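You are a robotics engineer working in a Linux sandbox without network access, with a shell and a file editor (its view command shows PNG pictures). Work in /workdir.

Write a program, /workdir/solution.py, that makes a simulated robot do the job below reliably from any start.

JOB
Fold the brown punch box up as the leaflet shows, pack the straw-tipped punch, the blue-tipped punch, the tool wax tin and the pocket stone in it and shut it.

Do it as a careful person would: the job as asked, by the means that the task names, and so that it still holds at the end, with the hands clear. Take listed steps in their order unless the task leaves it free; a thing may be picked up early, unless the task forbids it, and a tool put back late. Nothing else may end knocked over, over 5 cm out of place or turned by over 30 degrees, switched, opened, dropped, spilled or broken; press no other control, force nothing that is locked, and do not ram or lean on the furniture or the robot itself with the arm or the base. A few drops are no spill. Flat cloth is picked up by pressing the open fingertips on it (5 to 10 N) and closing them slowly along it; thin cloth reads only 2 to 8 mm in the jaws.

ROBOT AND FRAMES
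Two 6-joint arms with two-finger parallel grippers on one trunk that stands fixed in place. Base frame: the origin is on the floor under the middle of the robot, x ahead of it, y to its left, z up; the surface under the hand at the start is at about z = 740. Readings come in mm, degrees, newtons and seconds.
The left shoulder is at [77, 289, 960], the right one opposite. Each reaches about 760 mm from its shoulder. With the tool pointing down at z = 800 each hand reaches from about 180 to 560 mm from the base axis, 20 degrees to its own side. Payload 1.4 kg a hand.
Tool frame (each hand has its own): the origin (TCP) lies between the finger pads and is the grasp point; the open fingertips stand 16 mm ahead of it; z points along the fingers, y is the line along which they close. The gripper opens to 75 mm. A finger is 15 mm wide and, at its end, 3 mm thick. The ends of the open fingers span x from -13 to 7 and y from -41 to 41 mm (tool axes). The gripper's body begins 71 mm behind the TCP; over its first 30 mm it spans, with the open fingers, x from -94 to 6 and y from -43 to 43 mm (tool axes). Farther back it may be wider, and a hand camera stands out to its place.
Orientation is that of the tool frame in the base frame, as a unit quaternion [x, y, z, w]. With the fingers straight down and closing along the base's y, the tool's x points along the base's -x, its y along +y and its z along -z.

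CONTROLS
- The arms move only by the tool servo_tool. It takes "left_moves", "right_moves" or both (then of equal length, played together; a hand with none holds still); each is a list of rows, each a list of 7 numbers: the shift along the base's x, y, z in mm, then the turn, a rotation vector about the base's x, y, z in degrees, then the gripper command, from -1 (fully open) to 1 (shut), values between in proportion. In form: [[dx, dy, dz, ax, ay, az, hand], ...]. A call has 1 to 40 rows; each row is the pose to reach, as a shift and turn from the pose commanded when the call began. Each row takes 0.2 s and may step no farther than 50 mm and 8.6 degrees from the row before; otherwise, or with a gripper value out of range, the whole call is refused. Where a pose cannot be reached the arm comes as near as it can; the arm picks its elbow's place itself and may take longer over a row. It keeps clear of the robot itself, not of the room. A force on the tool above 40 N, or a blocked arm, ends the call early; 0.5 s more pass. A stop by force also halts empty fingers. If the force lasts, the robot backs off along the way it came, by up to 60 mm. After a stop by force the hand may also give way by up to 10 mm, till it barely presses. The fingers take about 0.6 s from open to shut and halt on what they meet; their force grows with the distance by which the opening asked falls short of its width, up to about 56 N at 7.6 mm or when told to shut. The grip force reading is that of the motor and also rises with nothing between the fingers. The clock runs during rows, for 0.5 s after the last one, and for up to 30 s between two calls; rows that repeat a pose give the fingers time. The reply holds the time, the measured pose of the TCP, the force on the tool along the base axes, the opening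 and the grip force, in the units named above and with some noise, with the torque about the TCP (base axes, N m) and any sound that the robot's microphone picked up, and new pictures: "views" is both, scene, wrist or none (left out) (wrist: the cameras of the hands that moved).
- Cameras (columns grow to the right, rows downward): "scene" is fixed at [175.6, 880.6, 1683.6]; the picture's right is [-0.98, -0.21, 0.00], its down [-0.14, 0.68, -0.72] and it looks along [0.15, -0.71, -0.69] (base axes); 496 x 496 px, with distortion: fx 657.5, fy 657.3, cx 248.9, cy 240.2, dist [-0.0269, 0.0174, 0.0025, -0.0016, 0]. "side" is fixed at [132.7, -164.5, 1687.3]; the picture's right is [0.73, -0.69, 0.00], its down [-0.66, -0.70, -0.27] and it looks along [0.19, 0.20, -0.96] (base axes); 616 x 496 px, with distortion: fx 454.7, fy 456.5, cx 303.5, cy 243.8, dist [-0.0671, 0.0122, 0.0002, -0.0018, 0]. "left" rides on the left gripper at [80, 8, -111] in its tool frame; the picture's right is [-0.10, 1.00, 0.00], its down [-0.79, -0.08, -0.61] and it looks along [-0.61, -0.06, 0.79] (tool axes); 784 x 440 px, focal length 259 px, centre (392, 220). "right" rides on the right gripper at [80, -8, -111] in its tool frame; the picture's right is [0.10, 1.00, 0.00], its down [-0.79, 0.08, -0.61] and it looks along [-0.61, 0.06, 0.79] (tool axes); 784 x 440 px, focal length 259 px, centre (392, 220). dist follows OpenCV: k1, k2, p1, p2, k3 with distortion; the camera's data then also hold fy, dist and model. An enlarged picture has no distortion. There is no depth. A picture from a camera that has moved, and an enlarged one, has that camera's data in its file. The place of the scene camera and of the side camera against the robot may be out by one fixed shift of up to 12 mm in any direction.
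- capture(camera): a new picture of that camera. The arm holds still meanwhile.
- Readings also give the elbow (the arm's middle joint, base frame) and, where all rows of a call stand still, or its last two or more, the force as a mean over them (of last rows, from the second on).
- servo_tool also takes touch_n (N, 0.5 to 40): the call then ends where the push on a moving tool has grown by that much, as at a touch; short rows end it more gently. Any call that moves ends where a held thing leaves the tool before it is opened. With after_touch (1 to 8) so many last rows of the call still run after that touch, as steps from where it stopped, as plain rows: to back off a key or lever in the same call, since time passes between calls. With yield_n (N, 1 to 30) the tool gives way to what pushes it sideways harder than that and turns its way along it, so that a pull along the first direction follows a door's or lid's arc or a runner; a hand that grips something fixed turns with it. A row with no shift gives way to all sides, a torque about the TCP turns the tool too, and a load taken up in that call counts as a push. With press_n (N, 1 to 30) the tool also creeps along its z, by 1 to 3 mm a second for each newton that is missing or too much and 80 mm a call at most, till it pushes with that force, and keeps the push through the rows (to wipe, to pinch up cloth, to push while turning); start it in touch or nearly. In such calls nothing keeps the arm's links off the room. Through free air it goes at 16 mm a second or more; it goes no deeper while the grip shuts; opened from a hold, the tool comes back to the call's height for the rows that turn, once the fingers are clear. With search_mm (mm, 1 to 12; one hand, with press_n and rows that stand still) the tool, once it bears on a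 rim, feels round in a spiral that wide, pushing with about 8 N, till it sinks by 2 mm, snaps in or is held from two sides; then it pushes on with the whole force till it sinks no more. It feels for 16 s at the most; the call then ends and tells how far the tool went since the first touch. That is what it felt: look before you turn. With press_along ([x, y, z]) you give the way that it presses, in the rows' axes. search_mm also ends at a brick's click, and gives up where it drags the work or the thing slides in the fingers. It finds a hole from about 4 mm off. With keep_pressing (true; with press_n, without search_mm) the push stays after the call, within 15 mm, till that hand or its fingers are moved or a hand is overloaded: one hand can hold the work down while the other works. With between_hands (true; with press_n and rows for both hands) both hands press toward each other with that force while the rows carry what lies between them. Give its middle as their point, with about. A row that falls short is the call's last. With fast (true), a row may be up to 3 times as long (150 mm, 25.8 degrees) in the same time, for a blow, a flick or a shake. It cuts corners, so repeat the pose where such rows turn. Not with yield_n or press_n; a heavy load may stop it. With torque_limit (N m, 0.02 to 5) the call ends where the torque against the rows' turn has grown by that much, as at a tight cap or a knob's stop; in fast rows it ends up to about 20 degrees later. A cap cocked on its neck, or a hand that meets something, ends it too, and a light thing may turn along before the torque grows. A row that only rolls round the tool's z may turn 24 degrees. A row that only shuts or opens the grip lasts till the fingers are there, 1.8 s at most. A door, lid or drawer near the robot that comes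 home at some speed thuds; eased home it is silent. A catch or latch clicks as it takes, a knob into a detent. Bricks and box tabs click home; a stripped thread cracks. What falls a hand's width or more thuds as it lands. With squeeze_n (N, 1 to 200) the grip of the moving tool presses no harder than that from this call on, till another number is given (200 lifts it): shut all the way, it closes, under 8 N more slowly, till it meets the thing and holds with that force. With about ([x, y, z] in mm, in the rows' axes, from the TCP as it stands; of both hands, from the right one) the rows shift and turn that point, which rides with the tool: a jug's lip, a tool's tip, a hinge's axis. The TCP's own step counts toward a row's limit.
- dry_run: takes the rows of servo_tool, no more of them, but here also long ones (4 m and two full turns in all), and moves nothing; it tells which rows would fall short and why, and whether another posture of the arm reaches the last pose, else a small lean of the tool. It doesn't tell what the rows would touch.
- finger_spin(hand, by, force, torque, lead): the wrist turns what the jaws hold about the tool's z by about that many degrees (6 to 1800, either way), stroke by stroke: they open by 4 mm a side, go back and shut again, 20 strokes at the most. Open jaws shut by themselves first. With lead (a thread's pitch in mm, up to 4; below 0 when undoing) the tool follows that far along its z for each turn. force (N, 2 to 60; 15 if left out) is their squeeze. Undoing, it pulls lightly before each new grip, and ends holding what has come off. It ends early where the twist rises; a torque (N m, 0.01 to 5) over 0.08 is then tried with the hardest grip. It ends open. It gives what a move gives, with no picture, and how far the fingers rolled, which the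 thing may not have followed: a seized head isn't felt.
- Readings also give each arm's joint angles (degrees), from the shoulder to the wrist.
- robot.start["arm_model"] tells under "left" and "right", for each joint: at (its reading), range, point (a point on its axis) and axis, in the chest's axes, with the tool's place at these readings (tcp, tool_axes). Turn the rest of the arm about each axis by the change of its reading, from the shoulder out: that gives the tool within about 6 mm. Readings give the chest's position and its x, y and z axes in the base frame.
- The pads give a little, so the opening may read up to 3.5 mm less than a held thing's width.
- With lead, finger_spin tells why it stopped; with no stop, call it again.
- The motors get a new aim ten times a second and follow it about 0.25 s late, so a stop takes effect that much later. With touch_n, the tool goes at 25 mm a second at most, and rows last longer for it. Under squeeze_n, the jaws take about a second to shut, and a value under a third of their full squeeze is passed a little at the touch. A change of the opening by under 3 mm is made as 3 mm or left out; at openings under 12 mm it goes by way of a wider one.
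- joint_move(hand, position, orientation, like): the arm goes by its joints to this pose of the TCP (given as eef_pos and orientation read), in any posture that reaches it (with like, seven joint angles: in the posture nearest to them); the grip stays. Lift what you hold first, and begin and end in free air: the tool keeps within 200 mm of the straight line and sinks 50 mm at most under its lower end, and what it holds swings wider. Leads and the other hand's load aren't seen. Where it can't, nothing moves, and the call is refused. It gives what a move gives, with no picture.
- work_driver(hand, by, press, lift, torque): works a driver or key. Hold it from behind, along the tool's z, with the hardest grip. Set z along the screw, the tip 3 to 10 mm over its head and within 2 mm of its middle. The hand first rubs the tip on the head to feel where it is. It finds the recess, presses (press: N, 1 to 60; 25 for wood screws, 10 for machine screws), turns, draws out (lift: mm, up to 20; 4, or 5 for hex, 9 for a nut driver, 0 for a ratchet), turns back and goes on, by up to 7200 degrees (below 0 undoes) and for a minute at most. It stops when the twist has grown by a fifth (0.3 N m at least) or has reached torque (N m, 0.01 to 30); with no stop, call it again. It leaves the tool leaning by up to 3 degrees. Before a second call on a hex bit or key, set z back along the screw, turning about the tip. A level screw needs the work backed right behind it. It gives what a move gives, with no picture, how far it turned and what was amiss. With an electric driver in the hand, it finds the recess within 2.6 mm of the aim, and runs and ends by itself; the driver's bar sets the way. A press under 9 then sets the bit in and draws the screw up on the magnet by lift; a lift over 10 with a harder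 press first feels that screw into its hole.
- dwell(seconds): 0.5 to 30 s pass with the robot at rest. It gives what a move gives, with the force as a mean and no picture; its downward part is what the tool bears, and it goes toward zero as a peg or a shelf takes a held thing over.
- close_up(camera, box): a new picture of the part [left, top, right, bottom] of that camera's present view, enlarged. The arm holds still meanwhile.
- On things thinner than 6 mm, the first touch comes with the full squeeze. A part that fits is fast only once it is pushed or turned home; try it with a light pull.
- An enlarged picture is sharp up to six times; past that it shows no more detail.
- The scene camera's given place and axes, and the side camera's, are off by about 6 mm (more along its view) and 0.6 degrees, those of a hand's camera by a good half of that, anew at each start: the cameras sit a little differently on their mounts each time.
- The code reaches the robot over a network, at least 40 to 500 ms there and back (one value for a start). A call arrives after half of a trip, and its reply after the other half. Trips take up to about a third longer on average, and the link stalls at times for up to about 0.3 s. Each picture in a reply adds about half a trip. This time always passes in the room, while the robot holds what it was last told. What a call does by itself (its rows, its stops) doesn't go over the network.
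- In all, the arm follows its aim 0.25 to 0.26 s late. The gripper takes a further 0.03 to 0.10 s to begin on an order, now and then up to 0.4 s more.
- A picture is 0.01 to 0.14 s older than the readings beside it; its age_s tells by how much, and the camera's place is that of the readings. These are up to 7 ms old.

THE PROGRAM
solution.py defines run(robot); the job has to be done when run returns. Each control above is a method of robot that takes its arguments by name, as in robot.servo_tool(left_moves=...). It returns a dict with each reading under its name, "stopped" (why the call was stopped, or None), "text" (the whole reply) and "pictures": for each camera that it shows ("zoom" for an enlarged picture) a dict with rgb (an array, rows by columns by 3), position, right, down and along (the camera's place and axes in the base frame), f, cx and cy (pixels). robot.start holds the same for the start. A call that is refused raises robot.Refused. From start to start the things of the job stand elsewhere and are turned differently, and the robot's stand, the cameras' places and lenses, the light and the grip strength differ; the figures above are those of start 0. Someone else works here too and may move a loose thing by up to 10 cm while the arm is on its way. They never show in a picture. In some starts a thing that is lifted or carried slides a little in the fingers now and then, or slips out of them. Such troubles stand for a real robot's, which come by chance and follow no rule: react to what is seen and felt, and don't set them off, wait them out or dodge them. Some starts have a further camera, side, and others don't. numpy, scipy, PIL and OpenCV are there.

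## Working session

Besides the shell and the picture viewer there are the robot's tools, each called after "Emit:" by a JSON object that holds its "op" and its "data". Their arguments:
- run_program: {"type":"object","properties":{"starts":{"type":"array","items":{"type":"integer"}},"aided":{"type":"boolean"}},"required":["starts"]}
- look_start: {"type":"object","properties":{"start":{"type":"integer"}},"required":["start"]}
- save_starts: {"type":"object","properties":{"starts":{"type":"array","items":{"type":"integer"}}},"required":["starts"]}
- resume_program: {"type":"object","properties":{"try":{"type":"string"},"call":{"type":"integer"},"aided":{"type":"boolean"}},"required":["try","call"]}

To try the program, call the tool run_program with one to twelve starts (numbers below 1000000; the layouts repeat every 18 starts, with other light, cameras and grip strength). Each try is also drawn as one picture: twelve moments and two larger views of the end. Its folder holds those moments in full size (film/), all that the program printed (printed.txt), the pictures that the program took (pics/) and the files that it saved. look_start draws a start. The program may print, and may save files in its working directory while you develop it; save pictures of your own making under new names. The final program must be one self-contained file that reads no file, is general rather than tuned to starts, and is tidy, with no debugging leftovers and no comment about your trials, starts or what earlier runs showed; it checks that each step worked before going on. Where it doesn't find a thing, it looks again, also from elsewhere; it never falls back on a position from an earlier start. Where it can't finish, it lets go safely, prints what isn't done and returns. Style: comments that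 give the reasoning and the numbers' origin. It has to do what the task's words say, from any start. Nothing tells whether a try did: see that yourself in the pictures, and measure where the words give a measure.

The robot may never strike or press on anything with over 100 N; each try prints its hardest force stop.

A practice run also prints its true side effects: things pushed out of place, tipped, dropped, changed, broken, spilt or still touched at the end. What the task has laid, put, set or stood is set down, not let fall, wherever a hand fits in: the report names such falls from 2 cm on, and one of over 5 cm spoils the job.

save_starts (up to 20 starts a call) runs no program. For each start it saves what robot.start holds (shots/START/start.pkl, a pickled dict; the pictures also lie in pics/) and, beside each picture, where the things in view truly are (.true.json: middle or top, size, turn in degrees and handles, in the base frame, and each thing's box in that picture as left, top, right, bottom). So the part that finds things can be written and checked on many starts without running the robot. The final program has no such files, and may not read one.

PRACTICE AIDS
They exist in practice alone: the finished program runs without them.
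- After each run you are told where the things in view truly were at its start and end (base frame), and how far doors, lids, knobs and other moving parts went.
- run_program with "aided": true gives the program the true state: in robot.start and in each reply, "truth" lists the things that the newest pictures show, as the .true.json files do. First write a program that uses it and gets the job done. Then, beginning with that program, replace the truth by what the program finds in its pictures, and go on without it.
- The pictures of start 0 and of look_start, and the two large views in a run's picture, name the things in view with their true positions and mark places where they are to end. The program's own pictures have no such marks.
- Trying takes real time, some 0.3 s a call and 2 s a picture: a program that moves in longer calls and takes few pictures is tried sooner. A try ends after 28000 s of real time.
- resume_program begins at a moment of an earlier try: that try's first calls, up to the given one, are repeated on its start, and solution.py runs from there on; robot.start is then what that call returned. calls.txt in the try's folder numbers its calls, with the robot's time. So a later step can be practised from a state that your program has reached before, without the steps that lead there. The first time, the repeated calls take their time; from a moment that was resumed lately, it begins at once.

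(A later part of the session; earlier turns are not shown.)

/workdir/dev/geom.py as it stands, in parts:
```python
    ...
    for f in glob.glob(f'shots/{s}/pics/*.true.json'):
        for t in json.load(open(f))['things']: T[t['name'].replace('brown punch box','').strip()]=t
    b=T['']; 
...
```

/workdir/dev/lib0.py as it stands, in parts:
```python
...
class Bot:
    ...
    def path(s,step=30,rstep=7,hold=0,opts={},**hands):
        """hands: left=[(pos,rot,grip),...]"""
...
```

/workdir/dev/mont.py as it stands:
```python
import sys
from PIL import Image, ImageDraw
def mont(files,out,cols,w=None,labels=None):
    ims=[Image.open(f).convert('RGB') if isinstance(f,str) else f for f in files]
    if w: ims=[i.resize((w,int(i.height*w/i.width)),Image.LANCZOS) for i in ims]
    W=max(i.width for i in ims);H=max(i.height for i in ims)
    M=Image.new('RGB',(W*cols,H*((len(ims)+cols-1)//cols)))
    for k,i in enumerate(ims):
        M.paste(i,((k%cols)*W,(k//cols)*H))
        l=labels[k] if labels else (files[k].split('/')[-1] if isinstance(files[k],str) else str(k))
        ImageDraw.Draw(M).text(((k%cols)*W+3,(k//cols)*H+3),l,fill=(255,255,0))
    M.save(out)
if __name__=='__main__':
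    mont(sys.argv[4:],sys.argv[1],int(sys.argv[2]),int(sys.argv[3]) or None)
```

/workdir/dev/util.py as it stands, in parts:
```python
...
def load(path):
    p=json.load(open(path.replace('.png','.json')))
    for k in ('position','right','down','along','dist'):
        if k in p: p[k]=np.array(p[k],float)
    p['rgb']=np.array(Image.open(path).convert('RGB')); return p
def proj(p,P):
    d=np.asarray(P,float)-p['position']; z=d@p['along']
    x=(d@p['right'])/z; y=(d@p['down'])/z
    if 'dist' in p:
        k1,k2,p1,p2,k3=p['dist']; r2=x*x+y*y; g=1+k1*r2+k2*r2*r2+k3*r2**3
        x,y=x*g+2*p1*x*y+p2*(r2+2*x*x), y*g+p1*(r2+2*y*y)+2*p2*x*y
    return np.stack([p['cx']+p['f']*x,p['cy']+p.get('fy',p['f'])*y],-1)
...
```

```bash
cd /workdir; cat > dev/kin.py <<'E'
import numpy as np
from scipy.spatial.transform import Rotation as Rot
def rv(v):
    a=np.sqrt(v[0]*v[0]+v[1]*v[1]+v[2]*v[2])
    if a<1e-12: return np.eye(3)
    k=np.array([[0,-v[2],v[1]],[v[2],0,-v[0]],[-v[1],v[0],0]])/a
    return np.eye(3)+np.sin(a)*k+(1-np.cos(a))*k@k
def lg(R):
    v=np.array([R[2,1]-R[1,2],R[0,2]-R[2,0],R[1,0]-R[0,1]])/2; s=np.linalg.norm(v); c=(np.trace(R)-1)/2
    if s<1e-6: return v if c>0 else Rot.from_matrix(R).as_rotvec()
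    return v/s*np.arctan2(s,c)
J6=[0,1,3,4,5,6]
class Kin:
    def __init__(s,m,chest):
        s.at=np.array(m['at'])[J6]; s.rng=np.array(m['range'])[J6]; s.pt=np.array(m['point'])[J6]+chest
        s.ax=np.array(m['axis'])[J6]; s.ax/=np.linalg.norm(s.ax,axis=1)[:,None]
        s.tcp=np.array(m['tcp'])+chest; s.R0=Rot.from_matrix(np.array(m['tool_axes']).T).as_matrix()
    def fk(s,q,full=False):
        R=np.eye(3);t=np.zeros(3);A=[];P=[]
        for i in range(6):
            A.append(R@s.ax[i]);P.append(R@s.pt[i]+t)
            r=rv(s.ax[i]*np.radians(q[i]-s.at[i])); t=t+R@(s.pt[i]-r@s.pt[i]); R=R@r
        p=R@s.tcp+t
        if full:
            A=np.array(A);P=np.array(P); return p,R@s.R0,np.vstack([np.cross(A,p-P).T,A.T]),P
        return p,R@s.R0
    def ik(s,p,R,q0,clip=True):
        q=np.array(q0,float); W=np.array([1,1,1,200,200,200.])
        for i in range(40):
            pp,RR,J,_=s.fk(q,True); e=np.r_[p-pp,lg(R@RR.T)]*W
            if np.abs(e).max()<.05: break
            J=J*W[:,None]; d=np.linalg.solve(J.T@J+30*np.eye(6),J.T@e); d*=min(1,.5/np.abs(d).max())
            q=q+np.degrees(d)
            if clip: q=np.clip(q,s.rng[:,0],s.rng[:,1])
        return q,np.linalg.norm(e)
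E
cat > dev/k1.py <<'E'
import sys; sys.path.insert(0,'dev')
from kin import *
import pickle
am,tr,log=pickle.load(open('runs/004_start2/log.pkl','rb'))
np.set_printoptions(suppress=True,linewidth=200)
for n,name,k,r,cmd in log:
    h='left' if 'left_moves' in k else 'right'
    K=Kin(am[h],np.array(r['chest position'])); q=np.array(r[h+'_joint angles'])[J6]
    p,R=K.fk(q); print(n,h,q,(p-r[h+'_eef_pos']).round(1),np.degrees(lg(R@Rot.from_quat(r[h+'_orientation']).as_matrix().T)).round(1), [l for l in r['text'].split('\n') if not l.startswith(('left_','right_','chest','time'))])
E
python3 dev/k1.py
```

```text
1 left [-19.5   6.3 104.2  69.4  90.3 -19.7] [-0.1 -0.2 -0.3] [-0.   0.  -0.1] ["left joints allow a turn about the tool's z of: [100.0, -140.0]", "right joints allow a turn about the tool's z of: [140.0, -100.0]"]
2 left [32.5 66.8 41.8 70.9 89.7 32.4] [-0.2  0.3 -0.4] [0.1 0.1 0. ] ["left joints allow a turn about the tool's z of: [150.0, -80.0]"]
3 left [33.1 80.4 14.2 86.  89.6 33. ] [-0.4  0.3 -0.3] [0.1 0.  0. ] ['left hand out of reach, approached as far as the arm can: row 1 (row 1: joint 4 at its end (1 is at the shoulder); short by 12.0 mm and 0.0 degrees)', "left joints allow a turn about the tool's z of: [0.0, 0.0]"]
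4 left [33.7 46.7 83.6 50.1 89.6 33.6] [-0.1  0.4  0.2] [0.  0.1 0.1] ["left joints allow a turn about the tool's z of: [160.0, -80.0]"]
5 left [ 40.   32.5 100.5  39.5  89.6 107.7] [0.  0.1 0.1] [0.  0.  0.1] ["left joints allow a turn about the tool's z of: [230.0, -10.0]"]
6 left [27.8 37.8 98.  22.5 95.7 93.6] [-0.5 -0.4 -0.1] [ 0.1  0.  -0. ] ["left joints allow a turn about the tool's z of: [220.0, -20.0]"]
7 left [28.6 42.5 96.9 23.6 62.  91.8] [0.2 0.1 0.2] [ 0.  -0.1  0.1] ["left joints allow a turn about the tool's z of: [220.0, -20.0]"]
8 left [40.4 39.4 92.1 53.9 93.7 90.1] [-0.3 -0.5  0.1] [ 0.   0.1 -0.1] ["left joints allow a turn about the tool's z of: [220.0, -20.0]"]
9 left [31.5 42.3 83.6 40.3 77.6 69.5] [ 0.  -0.1 -0. ] [-0. -0.  0.] ["left joints allow a turn about the tool's z of: [190.0, -40.0]"]
10 left [ 25.9  19.1 139.6 -13.2  72.5  80.1] [-0.3  0.2 -0.3] [-0.  -0.   0.1] ["left joints allow a turn about the tool's z of: [210.0, -30.0]"]
11 left [32.3 46.4 83.9 40.5 51.2 27.2] [-0.7 -0.6 -0.2] [-0.  -0.1 -0. ] ["left joints allow a turn about the tool's z of: [150.0, -90.0]"]
12 left [36.3 51.2 72.9 47.2 59.   5.6] [-0.   0.3  0.1] [0. 0. 0.] ["left joints allow a turn about the tool's z of: [120.0, -110.0]"]
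13 left [ 28.3  20.  136.2 -19.4  67.8  43.5] [-0.1 -0.7  0.4] [ 0.  -0.1  0.1] ["left joints allow a turn about the tool's z of: [170.0, -70.0]"]
14 left [32.3 72.7 26.  85.8 95.4 90.8] [-0.2  0.4 -0.5] [0.1 0.1 0.1] ["left joints allow a turn about the tool's z of: [0.0, -20.0]"]
15 left [ 28.7  74.5  24.5  85.7  81.8 -12.7] [0.2 0.2 0.2] [0.  0.1 0.1] ["left joints allow a turn about the tool's z of: [100.0, -130.0]"]
16 left [41.  72.6 22.2 76.1 96.6 13.8] [-0.7 -0.2 -0.2] [ 0.1  0.1 -0. ] ["left joints allow a turn about the tool's z of: [10.0, -100.0]"]
17 left [ 43.6  61.2  52.7  59.  107.4  29.4] [-0.3 -0.2 -0.4] [ 0.   0.  -0.1] ["left joints allow a turn about the tool's z of: [150.0, -90.0]"]
18 left [-32.6   4.2 113.4  62.5  89.4 -32.9] [0.1 0.2 0.1] [ 0. -0.  0.] ["left joints allow a turn about the tool's z of: [80.0, -160.0]"]
19 right [25.2 36.7 92.8 50.7 89.7 25.1] [-0.2 -0.5 -0. ] [-0.  -0.  -0.1] ["right joints allow a turn about the tool's z of: [90.0, -150.0]"]
20 right [19.6 71.8 19.4 87.8 89.9 19.6] [-0.2  0.2 -0.3] [-0.   0.1 -0. ] ["right joints allow a turn about the tool's z of: [100.0, 0.0]"]
21 right [19.6 71.8 19.4 87.8 89.8 19.6] [0.  0.5 0.1] [ 0.1 -0.1 -0. ] ['right hand out of reach, approached as far as the arm can: row 1 (row 1: joint 4 at its end (1 is at the shoulder); short by 35.0 mm and 0.0 degrees)', "right joints allow a turn about the tool's z of: [100.0, -10.0]"]
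22 right [17.8 50.  61.8 67.3 76.8 23.5] [ 0.1 -0.1  0.2] [ 0.   0.  -0.1] ["right joints allow a turn about the tool's z of: [90.0, -140.0]"]
23 right [ 8.2 28.5 89.7 52.7 81.  28. ] [ 0.  -0.3  0.1] [-0.  -0.1  0. ] ["right joints allow a turn about the tool's z of: [90.0, -150.0]"]
24 right [ 28.2  17.3 113.3  33.4  90.4  18.5] [-0.3 -0.1 -0.3] [ 0. -0.  0.] ["right joints allow a turn about the tool's z of: [100.0, -140.0]"]
25 right [  6.4  45.4  61.1  69.   58.3 -50.9] [-0.3  0.3 -0. ] [0.1 0.1 0.1] ["right joints allow a turn about the tool's z of: [170.0, -60.0]"]
26 right [  9.2  25.7 112.   20.   77.4  65.9] [0.  0.1 0.5] [-0.   0.1 -0. ] ["right joints allow a turn about the tool's z of: [50.0, -190.0]"]
27 right [ -1.6  31.9 102.   42.3  58.1  49.9] [ 0.  -0.4  0.3] [ 0.1  0.  -0.1] ["right joints allow a turn about the tool's z of: [60.0, -170.0]"]
28 right [  9.7  29.8 103.1  13.4  62.2  -5.9] [-0.1  0.3 -0.1] [0. 0. 0.] ["right joints allow a turn about the tool's z of: [130.0, -110.0]"]
29 right [ 15.9  12.8 124.6  19.4  59.  -40.3] [-0.5 -0.  -0.1] [0.1 0.1 0. ] ["right joints allow a turn about the tool's z of: [170.0, -70.0]"]
30 right [ 19.6  27.6  92.9  47.2  86.6 -41.3] [-0.   0.1  0.3] [ 0.  -0.1  0. ] ["right joints allow a turn about the tool's z of: [160.0, -70.0]"]
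31 right [ 6.5 24.1 96.7 59.6 80.1 22.5] [0.2 0.  0.1] [ 0.1 -0.1 -0. ] ["right joints allow a turn about the tool's z of: [90.0, -150.0]"]
32 right [ 9.8 50.9 73.1 71.7 71.1 34.3] [-0.8  0.  -0.5] [-0.1  0.  -0. ] ["right joints allow a turn about the tool's z of: [80.0, -160.0]"]
33 right [  4.4  25.7 122.6  -6.3  59.1  53.7] [-0.2 -0.   0.1] [ 0.1 -0.  -0. ] ["right joints allow a turn about the tool's z of: [60.0, -180.0]"]
34 right [11.2 65.4 27.7 87.3 61.8 -2. ] [-0.3 -0.3 -0.1] [-0.1 -0.  -0.1] ['right hand out of reach, approached as far as the arm can: row 8 (row 8: joint 4 at its end (1 is at the shoulder); short by 11.0 mm and 8.0 degrees)', "right joints allow a turn about the tool's z of: [120.0, -120.0]"]
35 right [-34.3   2.9  99.4  74.4  84.6 -28.4] [ 0.2  0.1 -0.1] [ 0.1 -0.   0.1] ["right joints allow a turn about the tool's z of: [160.0, -90.0]"]
```

```bash
cd /workdir; cat > dev/c1.py <<'E'
import sys; sys.path.insert(0,'dev')
from util import *
from mont import mont
fs=[f'shots/{s}/pics/000_{c}.png' for s,c in ((0,'scene'),(3,'scene'),(8,'scene'),(11,'side'),(6,'left'),(12,'right'))]
ims=[]
for f in fs:
    p=load(f); L=np.log(cv2.GaussianBlur(p['rgb'].astype(np.float32),(0,0),.8)+6)
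    c=L[...,0]+L[...,2]-2*L[...,1]; w=L[...,0]-L[...,2]
    ims+=[Image.fromarray(p['rgb']),Image.fromarray(np.clip((c+.4)*400,0,255).astype(np.uint8)).convert('RGB'),Image.fromarray(np.clip((w+.2)*250,0,255).astype(np.uint8)).convert('RGB')]
mont(ims,'dev/m1.png',6,320)
E
python3 dev/c1.py
```

```text
(no output)
```

View /workdir/dev/m1.png

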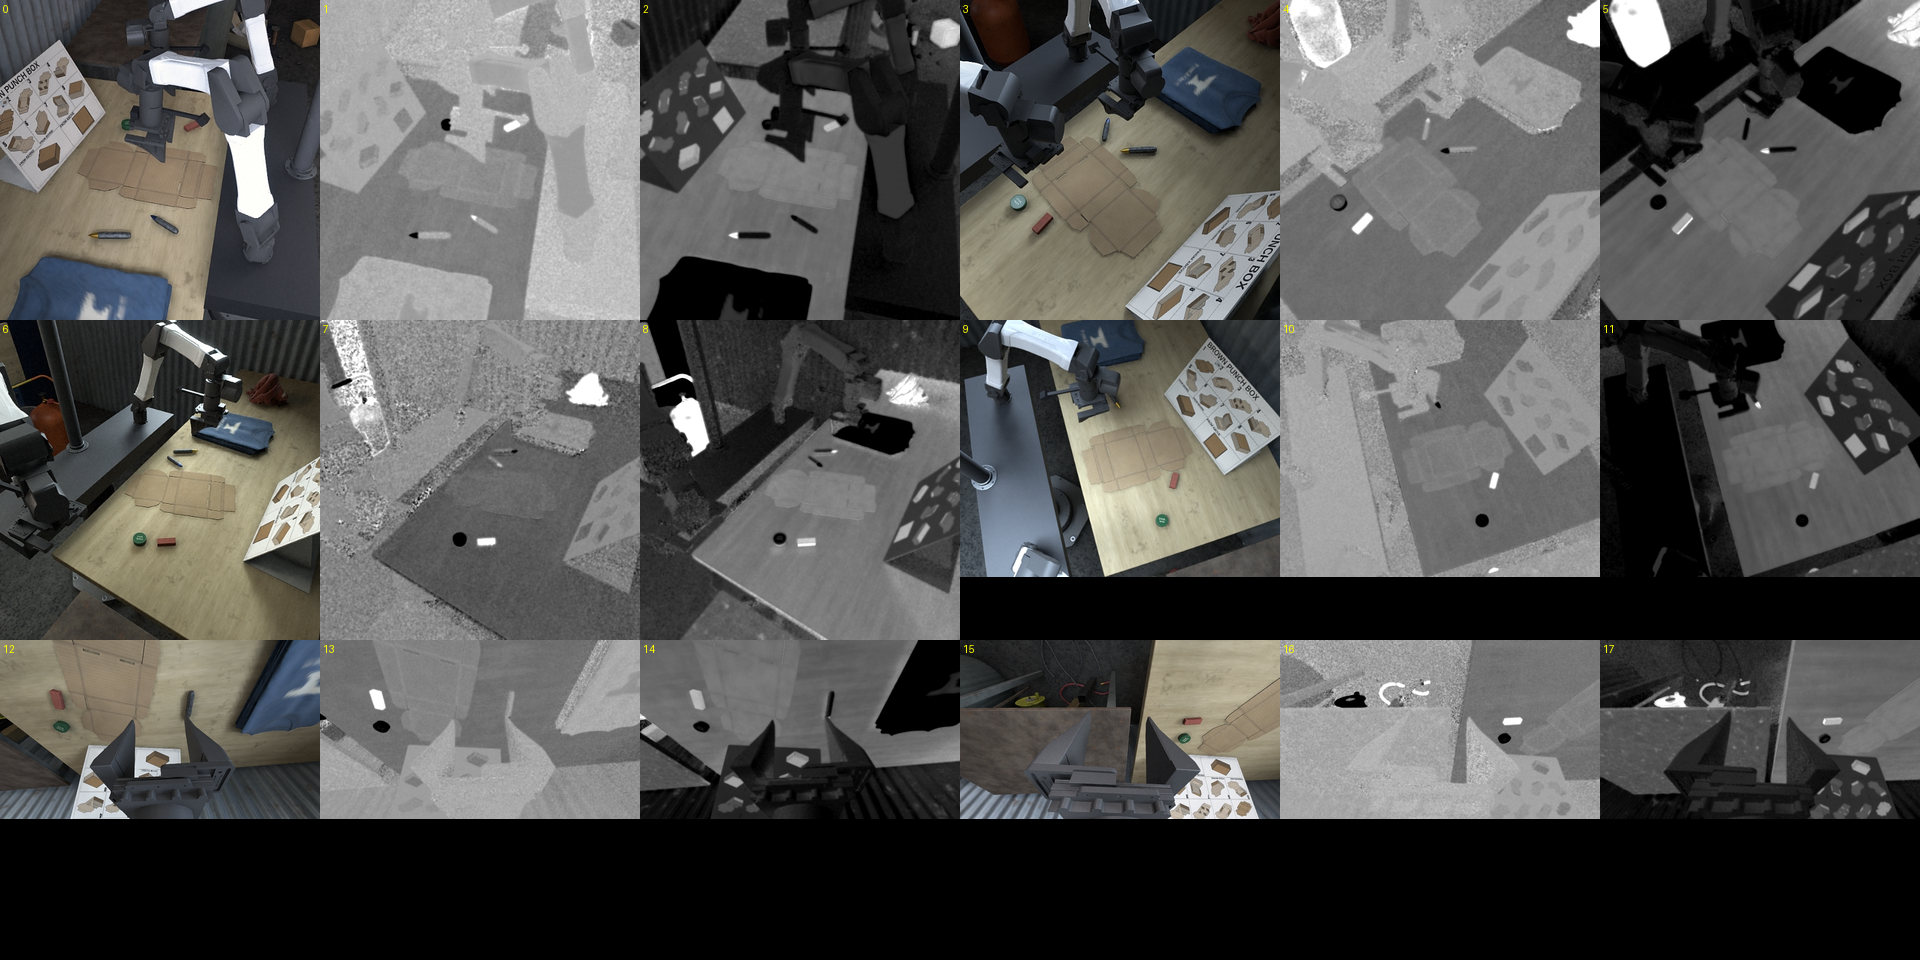

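```bash
cd /workdir; cat > dev/flat.py <<'E'
import sys; sys.path.insert(0,'/workdir/dev')
from util import *
from kin import *
from scipy.ndimage import map_coordinates
HALF=[(-157,0),(-157,24.7),(-160,26.4),(-160,57.7),(-157,59.4),(-157,70.4),(-116,73.5),(-108.5,73.5),(-108.5,77.6),(-69,77.6),(-64,76.4),(-60.5,76.4),(-60.5,79.4),(-117.8,79.4),(-117.8,109),(-98,119.2),(-60.5,119.2),(-60.5,120.9),(61.3,120.9),(61.3,119.2),(94.5,119.2),(113.6,109.3),(113.6,79.4),(61.5,79.4),(61.5,76.3),(109.6,76.3),(109.6,72.3),(116,72.3),(117.5,79),(122.5,86.5),(131,94),(143,101.5),(156.5,108.4),(207,108.4),(220.5,72.3),(227.5,72.3),(227.5,67),(264,55.5),(264,0)]
OUT=np.array(HALF+[(u,-v) for u,v in HALF[-2:0:-1]],float)   # clockwise
SLOT=[np.array([(-58.7,a),(-54,a),(-54,b),(-58.7,b)]) for a,b in((23.5,60.2),(-60.2,-23.5))] # ccw
def samples(step=3):
    P=[];N=[];K=[]
    for poly in [OUT]+SLOT:
        for a,b in zip(poly,np.roll(poly,-1,0)):
            L=np.linalg.norm(b-a)
            if L<6: continue
            t=(b-a)/L; n=np.array([-t[1],t[0]]); m=int(L/step)
            for s in (np.arange(m)+.5)/m*(L-3)+1.5:
                p=a+t*s; P.append(p);N.append(n)
                K.append(1 if (poly is not OUT or (76<abs(p[1])<79.6 and abs(n[1])>.9)) else 0)
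    return np.c_[P,np.zeros(len(P))],np.c_[N,np.zeros(len(P))],np.array(K)
SP,SN,SK=samples()
def chan(p):
    L=np.log(cv2.GaussianBlur(p['rgb'].astype(np.float32),(0,0),.7)+6)
    return L[...,0]-L[...,1],L[...,0]-L[...,2],L.mean(2)
def moved(p,x,pivot):
    R=rv(x[3:6]); q=dict(p)
    for k in('right','down','along'): q[k]=R@p[k]
    q['position']=pivot+R@(p['position']-pivot)+x[:3]; return q
def samp(im,uv): return map_coordinates(im,[uv[...,1]-.5,uv[...,0]-.5],order=1,mode='nearest')
def fitcam(p,Rb,tb,pivot,x0=None,dbg=None):
    rg,rb,lum=chan(p); H,W=rg.shape
    P=SP@Rb.T+tb; N=SN@Rb.T
    x=np.zeros(6) if x0 is None else x0.copy()
    wm=np.median(rb[:H//3,W//3:2*W//3]); warm=(cv2.GaussianBlur(rb,(0,0),1.)>wm-.25)
    warm=cv2.morphologyEx(warm.astype(np.uint8),cv2.MORPH_CLOSE,np.ones((5,5))); warm=cv2.erode(warm,np.ones((3,3))).astype(float)
    for it,rad in enumerate([25,25,18,12,8,5,4,3,3,2,2]):
        q=moved(p,x,pivot); uv=proj(q,P); t=proj(q,P+np.cross([0,0,1],N))-uv; t/=np.linalg.norm(t,axis=1)[:,None]
        n=np.c_[-t[:,1],t[:,0]]; n*=np.sign(((proj(q,P+N)-uv)*n).sum(1))[:,None]
        ok=((P-q['position'])@q['along']>30)&(uv[:,0]>4)&(uv[:,0]<W-4)&(uv[:,1]>4)&(uv[:,1]<H-4)
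        band=((proj(q,P-[0,0,3])-uv)*n).sum(1)
        w=max(2,rad//3); ds=.5; o=np.arange(-rad-w,rad+w+.01,ds)
        def prof(im): return sum(samp(im,uv[:,None]+o[None,:,None]*n[:,None]+k*t[:,None]) for k in(-1,0,1))/3
        m=int(w/ds)
        def step(a,m2):
            c=np.c_[np.zeros(len(a)),np.cumsum(a,1)]; i=np.arange(m,len(o)-m)
            return ((c[:,i]-c[:,i-m2])-(c[:,i+1+m2]-c[:,i+1]))/m2
        sr=step(prof(rg),m); wp=prof(warm); oo=o[m:-m]
        c=np.c_[np.zeros(len(wp)),np.cumsum(wp,1)]; i=np.arange(m,len(o)-m); good=(c[:,i+m+1]-c[:,i-m])>2*m+.5
        if rad>4: S=sr*good/.05; ok&=SK==0; off=np.maximum(band,0)*.7
        else:
            dark=(band>1.2); S=np.where(dark[:,None],step(prof(lum),2)/.25,sr/.05)*good; ok&=dark|((SK==0)&(band<0)); off=0*band
        j=S.argmax(1); s=S.max(1); ok&=(s>.4)&(j>0)&(j<S.shape[1]-1); j=np.clip(j,1,S.shape[1]-2); I=np.arange(len(j))
        a,b_,c_=S[I,j-1],S[I,j],S[I,j+1]; d=oo[j]+ds*np.clip(.5*(a-c_)/np.minimum(a-2*b_+c_,-1e-9),-.5,.5)-off
        J=np.stack([((proj(moved(p,x+e,pivot),P)-uv)*n).sum(1)/e.sum() for e in np.diag([.1]*3+[.001]*3)],1)
        dx=np.zeros(6); pr=np.diag(1/np.array([10,10,10,.07,.07,.07])**2)*(max(rad,3)/3)**2*(10 if rad>4 else 1)
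        for k in range(8):
            r=d-J@dx; wt=ok/(1+(r/(rad*(.6 if k<3 else .2)))**2)**2
            dx=np.linalg.solve(J.T@(J*wt[:,None])+pr,J.T@(wt*d)-pr@x)
        x+=dx
    r=d-J@dx; inl=ok&(abs(r)<1)
    if dbg is not None:
        im=cv2.resize(p['rgb'],None,fx=2,fy=2,interpolation=cv2.INTER_CUBIC)
        for u,i_ in zip(proj(moved(p,x,pivot),P),inl):
            if abs(u).max()<5000: cv2.circle(im,(int(u[0]*2),int(u[1]*2)),1,(0,255,0) if i_ else (255,0,0),-1)
        dbg.append(Image.fromarray(im))
    return x,inl.sum(),ok.sum(),r[inl].std(),np.linalg.inv(J.T@(J*wt[:,None])+pr)
def boxpose(truth):
    T={t['name'].replace('brown punch box','').strip():t for t in truth}
    M={'':(0,0),'left side':(0,99.15),'right side':(0,-99.15),'left front ear':(-89.2,99),'right front ear':(-89.2,-99),'left back ear':(86.15,99),'right back ear':(86.15,-99),'front wall':(-86.7,0),'wall top':(-112.8,0),'inner wall':(-138.1,0),'back wall':(86.8,0),'lid':(168.4,0),'lid flap':(245.3,0),'left lid wing':(171.2,88.6),'right lid wing':(171.2,-88.6)}
    ks=[k for k in M if k in T]; A=np.array([M[k] for k in ks]); B=np.array([T[k]['centre'][:2] for k in ks])
    a=A-A.mean(0);b=B-B.mean(0); yaw=np.arctan2((a[:,0]*b[:,1]-a[:,1]*b[:,0]).sum(),(a*b).sum()) if len(ks)>3 else np.radians(T['']['yaw']+90)
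    R=rv([0,0,yaw]); return R,np.r_[B.mean(0)-R[:2,:2]@A.mean(0),743.]
E
cat > dev/k2.py <<'E'
import sys; sys.path.insert(0,'dev')
from flat import *
from mont import mont
import pickle,glob
np.set_printoptions(suppress=True,linewidth=200)
run=sys.argv[1]
am,tr,log=pickle.load(open(run+'/log.pkl','rb'))
Rb,tb=boxpose(tr); print(tb,np.degrees(lg(Rb)))
fs=[f for f in sorted(glob.glob(run+'/pics/*.png')) if '/000_' not in f]
L=[l for l in log if l[2].get('views')]
dbg=[];out=[]
for f,(n,name,k,r,cmd) in zip(fs,L):
    h='left' if 'left_moves' in k else 'right'
    p=load(f); tcp=np.array(r[h+'_eef_pos']); Rt=Rot.from_quat(r[h+'_orientation']).as_matrix()
    x,ni,no,sd,C=fitcam(p,Rb,tb,tcp,dbg=dbg); q=np.array(r[h+'_joint angles'])[J6]
    print(n,h[0],q,'d',x[:3].round(1),'rot',np.degrees(x[3:]).round(1),'tool',(Rt.T@x[:3]).round(1),np.degrees(Rt.T@x[3:]).round(1),ni,no,round(sd,2))
    out.append((h,q,tcp,Rt,x,C,ni,r))
pickle.dump((am,out),open(run+'/fit.pkl','wb'))
mont(dbg[::4],'dev/m1.png',2,784)
E
python3 dev/k2.py runs/004_start13;python3 dev/k2.py runs/004_start2
```

```text
[359.59023472 -50.04205028 743.        ] [ 0.          0.         -3.22725411]
2 l [33.3 50.  73.2 56.2 89.6 33.2] d [4.5 8.4 1.6] rot [1.8 1.7 3. ] tool [-4.5  8.4 -1.6] [-1.8  1.7 -3. ] 172 177 0.33
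3 l [35.8 73.7 20.2 82.8 89.6 35.7] d [0.6 1.  0.2] rot [ 0.7 -0.5 -0.1] tool [-0.6  1.  -0.2] [-0.7 -0.5  0.2] 2 3 0.01
4 l [37.1 45.3 82.5 53.3 89.6 37.1] d [11.6  4.1  4.6] rot [1.5 0.8 3.2] tool [-11.5   4.1  -4.8] [-1.5  0.8 -3.2] 191 194 0.34
5 l [ 43.8  30.4  99.1  43.   90.3 111.5] d [ 5.  11.7 -4. ] rot [2. 2. 3.] tool [-12.9   0.3   3.4] [-2.5 -1.5 -2.9] 269 292 0.36
6 l [31.3 34.7 98.5 25.4 97.  96.7] d [ 0.8  7.1 -5.2] rot [0.7 2.5 2.6] tool [-6.5  3.9  4.5] [-2.7 -0.7 -2.3] 174 177 0.37
7 l [31.8 38.9 98.6 24.2 62.8 95.1] d [ 5.7 10.4 -4.8] rot [1.8 3.6 2.7] tool [-12.7   1.   -1.5] [-2.3 -0.7 -4.2] 230 245 0.39
8 l [44.  37.5 90.3 57.8 93.3 93.4] d [ 6.3 10.5 -1. ] rot [1.9 1.  3.1] tool [-12.   2.   2.] [-2.2 -0.5 -3.1] 261 266 0.36
9 l [34.5 39.3 84.3 42.  78.2 72.2] d [ 2.4  8.9 -3.7] rot [1.8 2.9 2.7] tool [-7.5  6.5  0.9] [-2.8  0.3 -3.3] 236 243 0.34
10 l [ 30.7  13.8 140.2  -9.3  75.1  83.7] d [ 2.7  7.8 -7.9] rot [0.8 3.6 2.2] tool [-8.5  6.9  3.3] [-2.8 -0.  -3.2] 251 253 0.32
11 l [35.4 42.7 85.4 40.4 52.  31.2] d [ 5.7 11.1 -2.2] rot [2.6 3.4 2.5] tool [-3.7 10.4 -6.2] [-1.5  1.2 -4.5] 208 214 0.37
12 l [39.3 48.5 73.1 47.9 59.5  8.7] d [ 4.9 12.7 -2.6] rot [2.7 3.1 2.9] tool [ 2.8 12.6 -5. ] [-0.9  2.  -4.5] 228 241 0.42
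13 l [ 32.5  15.3 136.5 -16.4  70.7  46.7] d [ 2.9  9.2 -8.5] rot [0.7 4.  1.7] tool [-2.1 12.6  1. ] [-2.1  1.9 -3.4] 188 192 0.3
14 l [34.9 69.2 29.1 83.5 95.1 92.3] d [-3.4 13.3 -2. ] rot [0.3 3.4 2.2] tool [-9.1 10.   3.1] [-3.2  1.7 -1.9] 113 119 0.38
15 l [ 31.1  71.   27.   82.   80.9 -11. ] d [ 0.   9.7 -0.7] rot [1.7 1.6 3. ] tool [ 6.5  7.2 -0.6] [-0.3  1.9 -3.3] 241 255 0.3
16 l [41.3 72.8 18.4 81.7 93.2 11.2] d [-1.  15.2 -3.2] rot [1.6 1.6 3. ] tool [ 8.8 12.6  2.5] [-1.   2.3 -2.9] 221 229 0.38
17 l [ 44.   57.9  56.1  61.1 103.3  26.6] d [-2.9  2.1 -1.5] rot [ 1.3 -0.5  2.9] tool [3.7 1.  1. ] [-1.9  0.4 -2.6] 22 27 0.43
19 r [ 31.4  30.6 102.6  47.1  89.7  31.3] d [ 0.7  3.4 -4.2] rot [ 0.8 -2.3  2.1] tool [-0.8  3.4  4.2] [-0.8 -2.3 -2.1] 249 274 0.38
20 r [23.8 52.9 56.2 70.8 89.8 23.9] d [-0.   5.  -4.2] rot [ 0.6 -2.4  2.4] tool [0.1 5.  4.2] [-0.6 -2.4 -2.4] 159 185 0.41
21 r [27.4 70.8 32.  77.7 89.7 27.3] d [6.4 5.1 1.6] rot [ 1.6 -3.8  2. ] tool [-6.4  5.1 -1.7] [-1.6 -3.8 -2. ] 177 198 0.41
22 r [26.8 52.3 68.7 56.6 77.1 32.5] d [-12.   -1.3 -13.6] rot [-0.5 -0.9  2.3] tool [10.6 -5.4 13.7] [ 0.6 -0.5 -2.4] 192 215 0.39
23 r [18.9 29.8 98.5 41.8 82.9 38.2] d [-0.5  3.1 -2.5] rot [ 0.  -2.8  1.9] tool [1.6 2.2 2.9] [-1.1 -2.2 -2.3] 185 206 0.45
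24 r [ 39.9  26.  111.7  26.9  93.3  29.5] d [ 1.   4.3 -2.1] rot [ 0.5 -2.2  2. ] tool [-1.1  3.9  2.8] [-0.7 -2.1 -2.1] 243 277 0.4
25 r [ 15.5  42.1  76.8  51.2  59.7 -40. ] d [ 0.7  4.6 -2.6] rot [-0.1 -3.3  2. ] tool [-2.6  0.8  4.6] [ 1.5 -0.9 -3.5] 295 319 0.42
26 r [ 20.5  30.7 117.1   8.4  81.6  76.4] d [-0.4  2.9  0.2] rot [-0.5 -3.2  1.8] tool [2.6 1.3 0.5] [-2.2 -1.2 -2.7] 187 199 0.41
27 r [  9.5  33.1 112.7  24.2  59.2  62.4] d [-1.5  4.1 -2.7] rot [ 0.  -3.8  1.8] tool [ 2.7 -0.   4.3] [-1.9 -1.3 -3.5] 168 191 0.45
28 r [ 20.2  33.  109.4  -0.6  68.3   3.4] d [1.2 2.4 1.3] rot [-0.8 -3.1  1.6] tool [-2.2  1.8  0.8] [ 0.4 -1.6 -3.2] 183 204 0.42
29 r [ 29.8  18.5 130.2   1.8  65.6 -26.5] d [2.6 4.6 0.5] rot [-0.2 -3.2  1.7] tool [-4.5 -0.3  2.8] [ 1.3 -1.  -3.3] 260 289 0.46
30 r [ 30.2  32.   96.7  38.8  89.1 -30.3] d [ 1.4  5.2 -1.1] rot [ 0.  -2.3  2. ] tool [-4.9  1.4  2. ] [ 1.5 -1.4 -2.2] 245 275 0.37
31 r [ 18.4  25.4 105.4  48.4  80.4  34.6] d [-1.2  3.4 -5. ] rot [ 0.9 -3.3  2.2] tool [1.7 2.2 5.6] [-1.5 -2.6 -2.7] 196 215 0.43
32 r [19.4 52.5 80.3 60.  68.6 44. ] d [ 0.5  2.1 -6.7] rot [ 1.  -3.6  1.9] tool [-2.3  1.4  6.5] [-1.5 -2.4 -3. ] 197 215 0.42
33 r [ 16.2  31.6 128.5 -22.3  66.2  63.3] d [-1.9  3.8  1.7] rot [-1.  -3.8  1.4] tool [3.8 2.5 0.1] [-1.6 -1.4 -3.5] 153 175 0.42
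34 r [20.8 73.6 20.7 87.3 64.3  2. ] d [ 0.9  2.9 -1.2] rot [1.8 0.1 0.4] tool [-1.9  1.7  2.1] [-1.7 -0.3 -0.6] 24 31 0.5
[407.59488468 -71.8597881  743.        ] [ 0.          0.         -3.89862584]
2 l [32.5 66.8 41.8 70.9 89.7 32.4] d [ 1.8  5.5 -1.1] rot [ 1.1  0.4 -1.1] tool [-1.8  5.5  1.1] [-1.1  0.5  1.1] 170 172 0.35
3 l [33.1 80.4 14.2 86.  89.6 33. ] d [0.8 6.6 0.8] rot [ 1. -0. -1.] tool [-0.8  6.6 -0.9] [-1. -0.  1.] 171 172 0.3
4 l [33.7 46.7 83.6 50.1 89.6 33.6] d [ 0.9  7.7 -2.9] rot [ 1.   0.9 -1.1] tool [-0.9  7.7  2.9] [-1.   0.9  1.1] 194 196 0.29
5 l [ 40.   32.5 100.5  39.5  89.6 107.7] d [-2.1  5.8 -4.7] rot [ 1.1  0.2 -1.3] tool [-4.8  4.7  3.9] [-0.7 -0.7  1.4] 259 273 0.32
6 l [27.8 37.8 98.  22.5 95.7 93.6] d [-4.3  2.8 -5. ] rot [ 0.9  0.3 -1.5] tool [-0.7  6.6  2.8] [-0.6 -0.1  1.7] 155 160 0.34
7 l [28.6 42.5 96.9 23.6 62.  91.8] d [-2.2  5.5 -5.1] rot [ 0.7 -0.1 -1. ] tool [-5.2  5.7  1.3] [-0.7 -0.4  0.9] 229 232 0.33
8 l [40.4 39.4 92.1 53.9 93.7 90.1] d [-1.   4.4 -1.7] rot [ 0.4  0.4 -1.2] tool [-2.5  3.4  2.2] [-0.4 -0.2  1.3] 218 220 0.29
9 l [31.5 42.3 83.6 40.3 77.6 69.5] d [-2.4  5.  -4.6] rot [ 1.1  0.3 -1.4] tool [-1.5  6.5  2.6] [-1.2 -0.   1.3] 229 235 0.36
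10 l [ 25.9  19.1 139.6 -13.2  72.5  80.1] d [-3.2  3.8 -7.4] rot [ 1.1  0.1 -1.2] tool [-1.6  8.3  2.8] [-1.   0.1  1.3] 227 236 0.29
11 l [32.3 46.4 83.9 40.5 51.2 27.2] d [ 2.6  6.8 -5.3] rot [ 1.3 -0.1 -1.2] tool [-2.   8.8 -0.5] [-1.4  0.8  0.7] 157 157 0.36
12 l [36.3 51.2 72.9 47.2 59.   5.6] d [ 3.9  7.2 -4.9] rot [ 1.5  0.1 -1. ] tool [ 0.9  9.5 -0.2] [-1.1  1.4  0.5] 186 193 0.4
13 l [ 28.3  20.  136.2 -19.4  67.8  43.5] d [-1.1  5.6 -7.1] rot [ 1.6  0.3 -1.1] tool [1.9 8.8 0.8] [-1.2  1.   1.2] 283 290 0.34
14 l [32.3 72.7 26.  85.8 95.4 90.8] d [ -9.    9.1 -11.2] rot [ 1.5  2.5 -1.3] tool [-1.8 11.6 12.3] [-2.8 -0.1  1.6] 179 180 0.35
15 l [ 28.7  74.5  24.5  85.7  81.8 -12.7] d [ 3.7  4.6 -3.3] rot [ 1.3  0.4 -1.3] tool [0.1 6.3 2.3] [-0.7  1.3  1.1] 323 336 0.3
16 l [41.  72.6 22.2 76.1 96.6 13.8] d [ 1.6  8.5 -4.6] rot [ 1.7  1.  -1.2] tool [3.3 7.9 4.6] [-0.8  1.6  1.5] 223 236 0.33
17 l [ 43.6  61.2  52.7  59.  107.4  29.4] d [7.8 3.3 4.5] rot [ 0.7 -0.2 -0.9] tool [-7.6  5.6 -1.5] [-0.5 -0.3  1. ] 212 218 0.35
19 r [25.2 36.7 92.8 50.7 89.7 25.1] d [-5.2 -1.2  6.1] rot [-0.2 -0.9  1.8] tool [ 5.3 -1.1 -6.1] [ 0.2 -0.8 -1.9] 214 230 0.36
20 r [19.6 71.8 19.4 87.8 89.9 19.6] d [-6.9  1.9  6.1] rot [-0.7 -0.9  1.7] tool [ 6.8  1.9 -6.2] [ 0.7 -0.8 -1.8] 180 194 0.28
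21 r [19.6 71.8 19.4 87.8 89.8 19.6] d [-7.   1.1  6. ] rot [-0.7 -0.8  1.8] tool [ 6.9  1.1 -6.1] [ 0.7 -0.8 -1.8] 181 195 0.3
22 r [17.8 50.  61.8 67.3 76.8 23.5] d [-7.4 -0.9  4.7] rot [-0.8 -1.   2. ] tool [ 7.7 -0.7 -4.4] [ 0.9 -0.6 -2.1] 199 203 0.28
23 r [ 8.2 28.5 89.7 52.7 81.  28. ] d [-9.2 -0.6  5. ] rot [-0.7 -0.8  1.9] tool [ 8.1 -2.4 -6.1] [ 0.3 -0.5 -2.1] 193 194 0.3
24 r [ 28.2  17.3 113.3  33.4  90.4  18.5] d [-8.1 -3.2  4.8] rot [-0.8 -1.1  1.3] tool [ 7.  -1.3 -7. ] [ 0.6 -0.8 -1.6] 285 291 0.34
25 r [  6.4  45.4  61.1  69.   58.3 -50.9] d [-3.5 -8.7  0.8] rot [-1.1 -1.5  1.4] tool [ 7.7 -0.7 -5.3] [ 1.   0.6 -2. ] 350 354 0.32
26 r [  9.2  25.7 112.   20.   77.4  65.9] d [-8.7  3.6  5.3] rot [-1.5 -1.   1.1] tool [ 8.2 -2.3 -6.6] [ 0.1 -1.2 -1.8] 177 182 0.3
27 r [ -1.6  31.9 102.   42.3  58.1  49.9] d [-7.7  2.   5.6] rot [-0.9 -1.6  1.6] tool [ 8.3 -2.6 -4.2] [ 0.1 -0.9 -2.3] 190 190 0.24
28 r [  9.7  29.8 103.1  13.4  62.2  -5.9] d [-9.2 -6.4  0.3] rot [-1.6 -1.4  0.6] tool [ 8.4 -0.6 -7.4] [ 1.2 -0.2 -1.9] 240 242 0.27
29 r [ 15.9  12.8 124.6  19.4  59.  -40.3] d [ -2.1 -10.5   1.1] rot [-1.2 -1.8  0.8] tool [ 7.4 -2.4 -7.5] [ 1.3  0.4 -1.9] 359 368 0.29
30 r [ 19.6  27.6  92.9  47.2  86.6 -41.3] d [-3.2 -7.9  6.8] rot [-0.8 -1.1  1.4] tool [ 6.9 -1.7 -8.2] [ 1.   0.  -1.7] 333 346 0.28
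31 r [ 6.5 24.1 96.7 59.6 80.1 22.5] d [-6.8 -2.9  7.7] rot [-0.5 -0.9  2.4] tool [ 6.3 -3.5 -7.9] [ 0.4 -0.6 -2.5] 219 221 0.26
32 r [ 9.8 50.9 73.1 71.7 71.1 34.3] d [-3.7 -0.6  5.3] rot [ 0.1 -1.8  1.9] tool [ 4.9 -1.7 -3.8] [-0.  -1.3 -2.2] 219 219 0.25
33 r [  4.4  25.7 122.6  -6.3  59.1  53.7] d [-11.7   2.    2.1] rot [-1.7 -1.5  0.8] tool [10.2 -2.1 -6. ] [ 0.3 -0.9 -2.2] 179 188 0.27
34 r [11.2 65.4 27.7 87.3 61.8 -2. ] d [-6.2 -6.7  3.6] rot [-0.9 -1.5  1.4] tool [ 7.5 -2.8 -5.6] [ 1.2 -0.5 -1.8] 195 195 0.23
```

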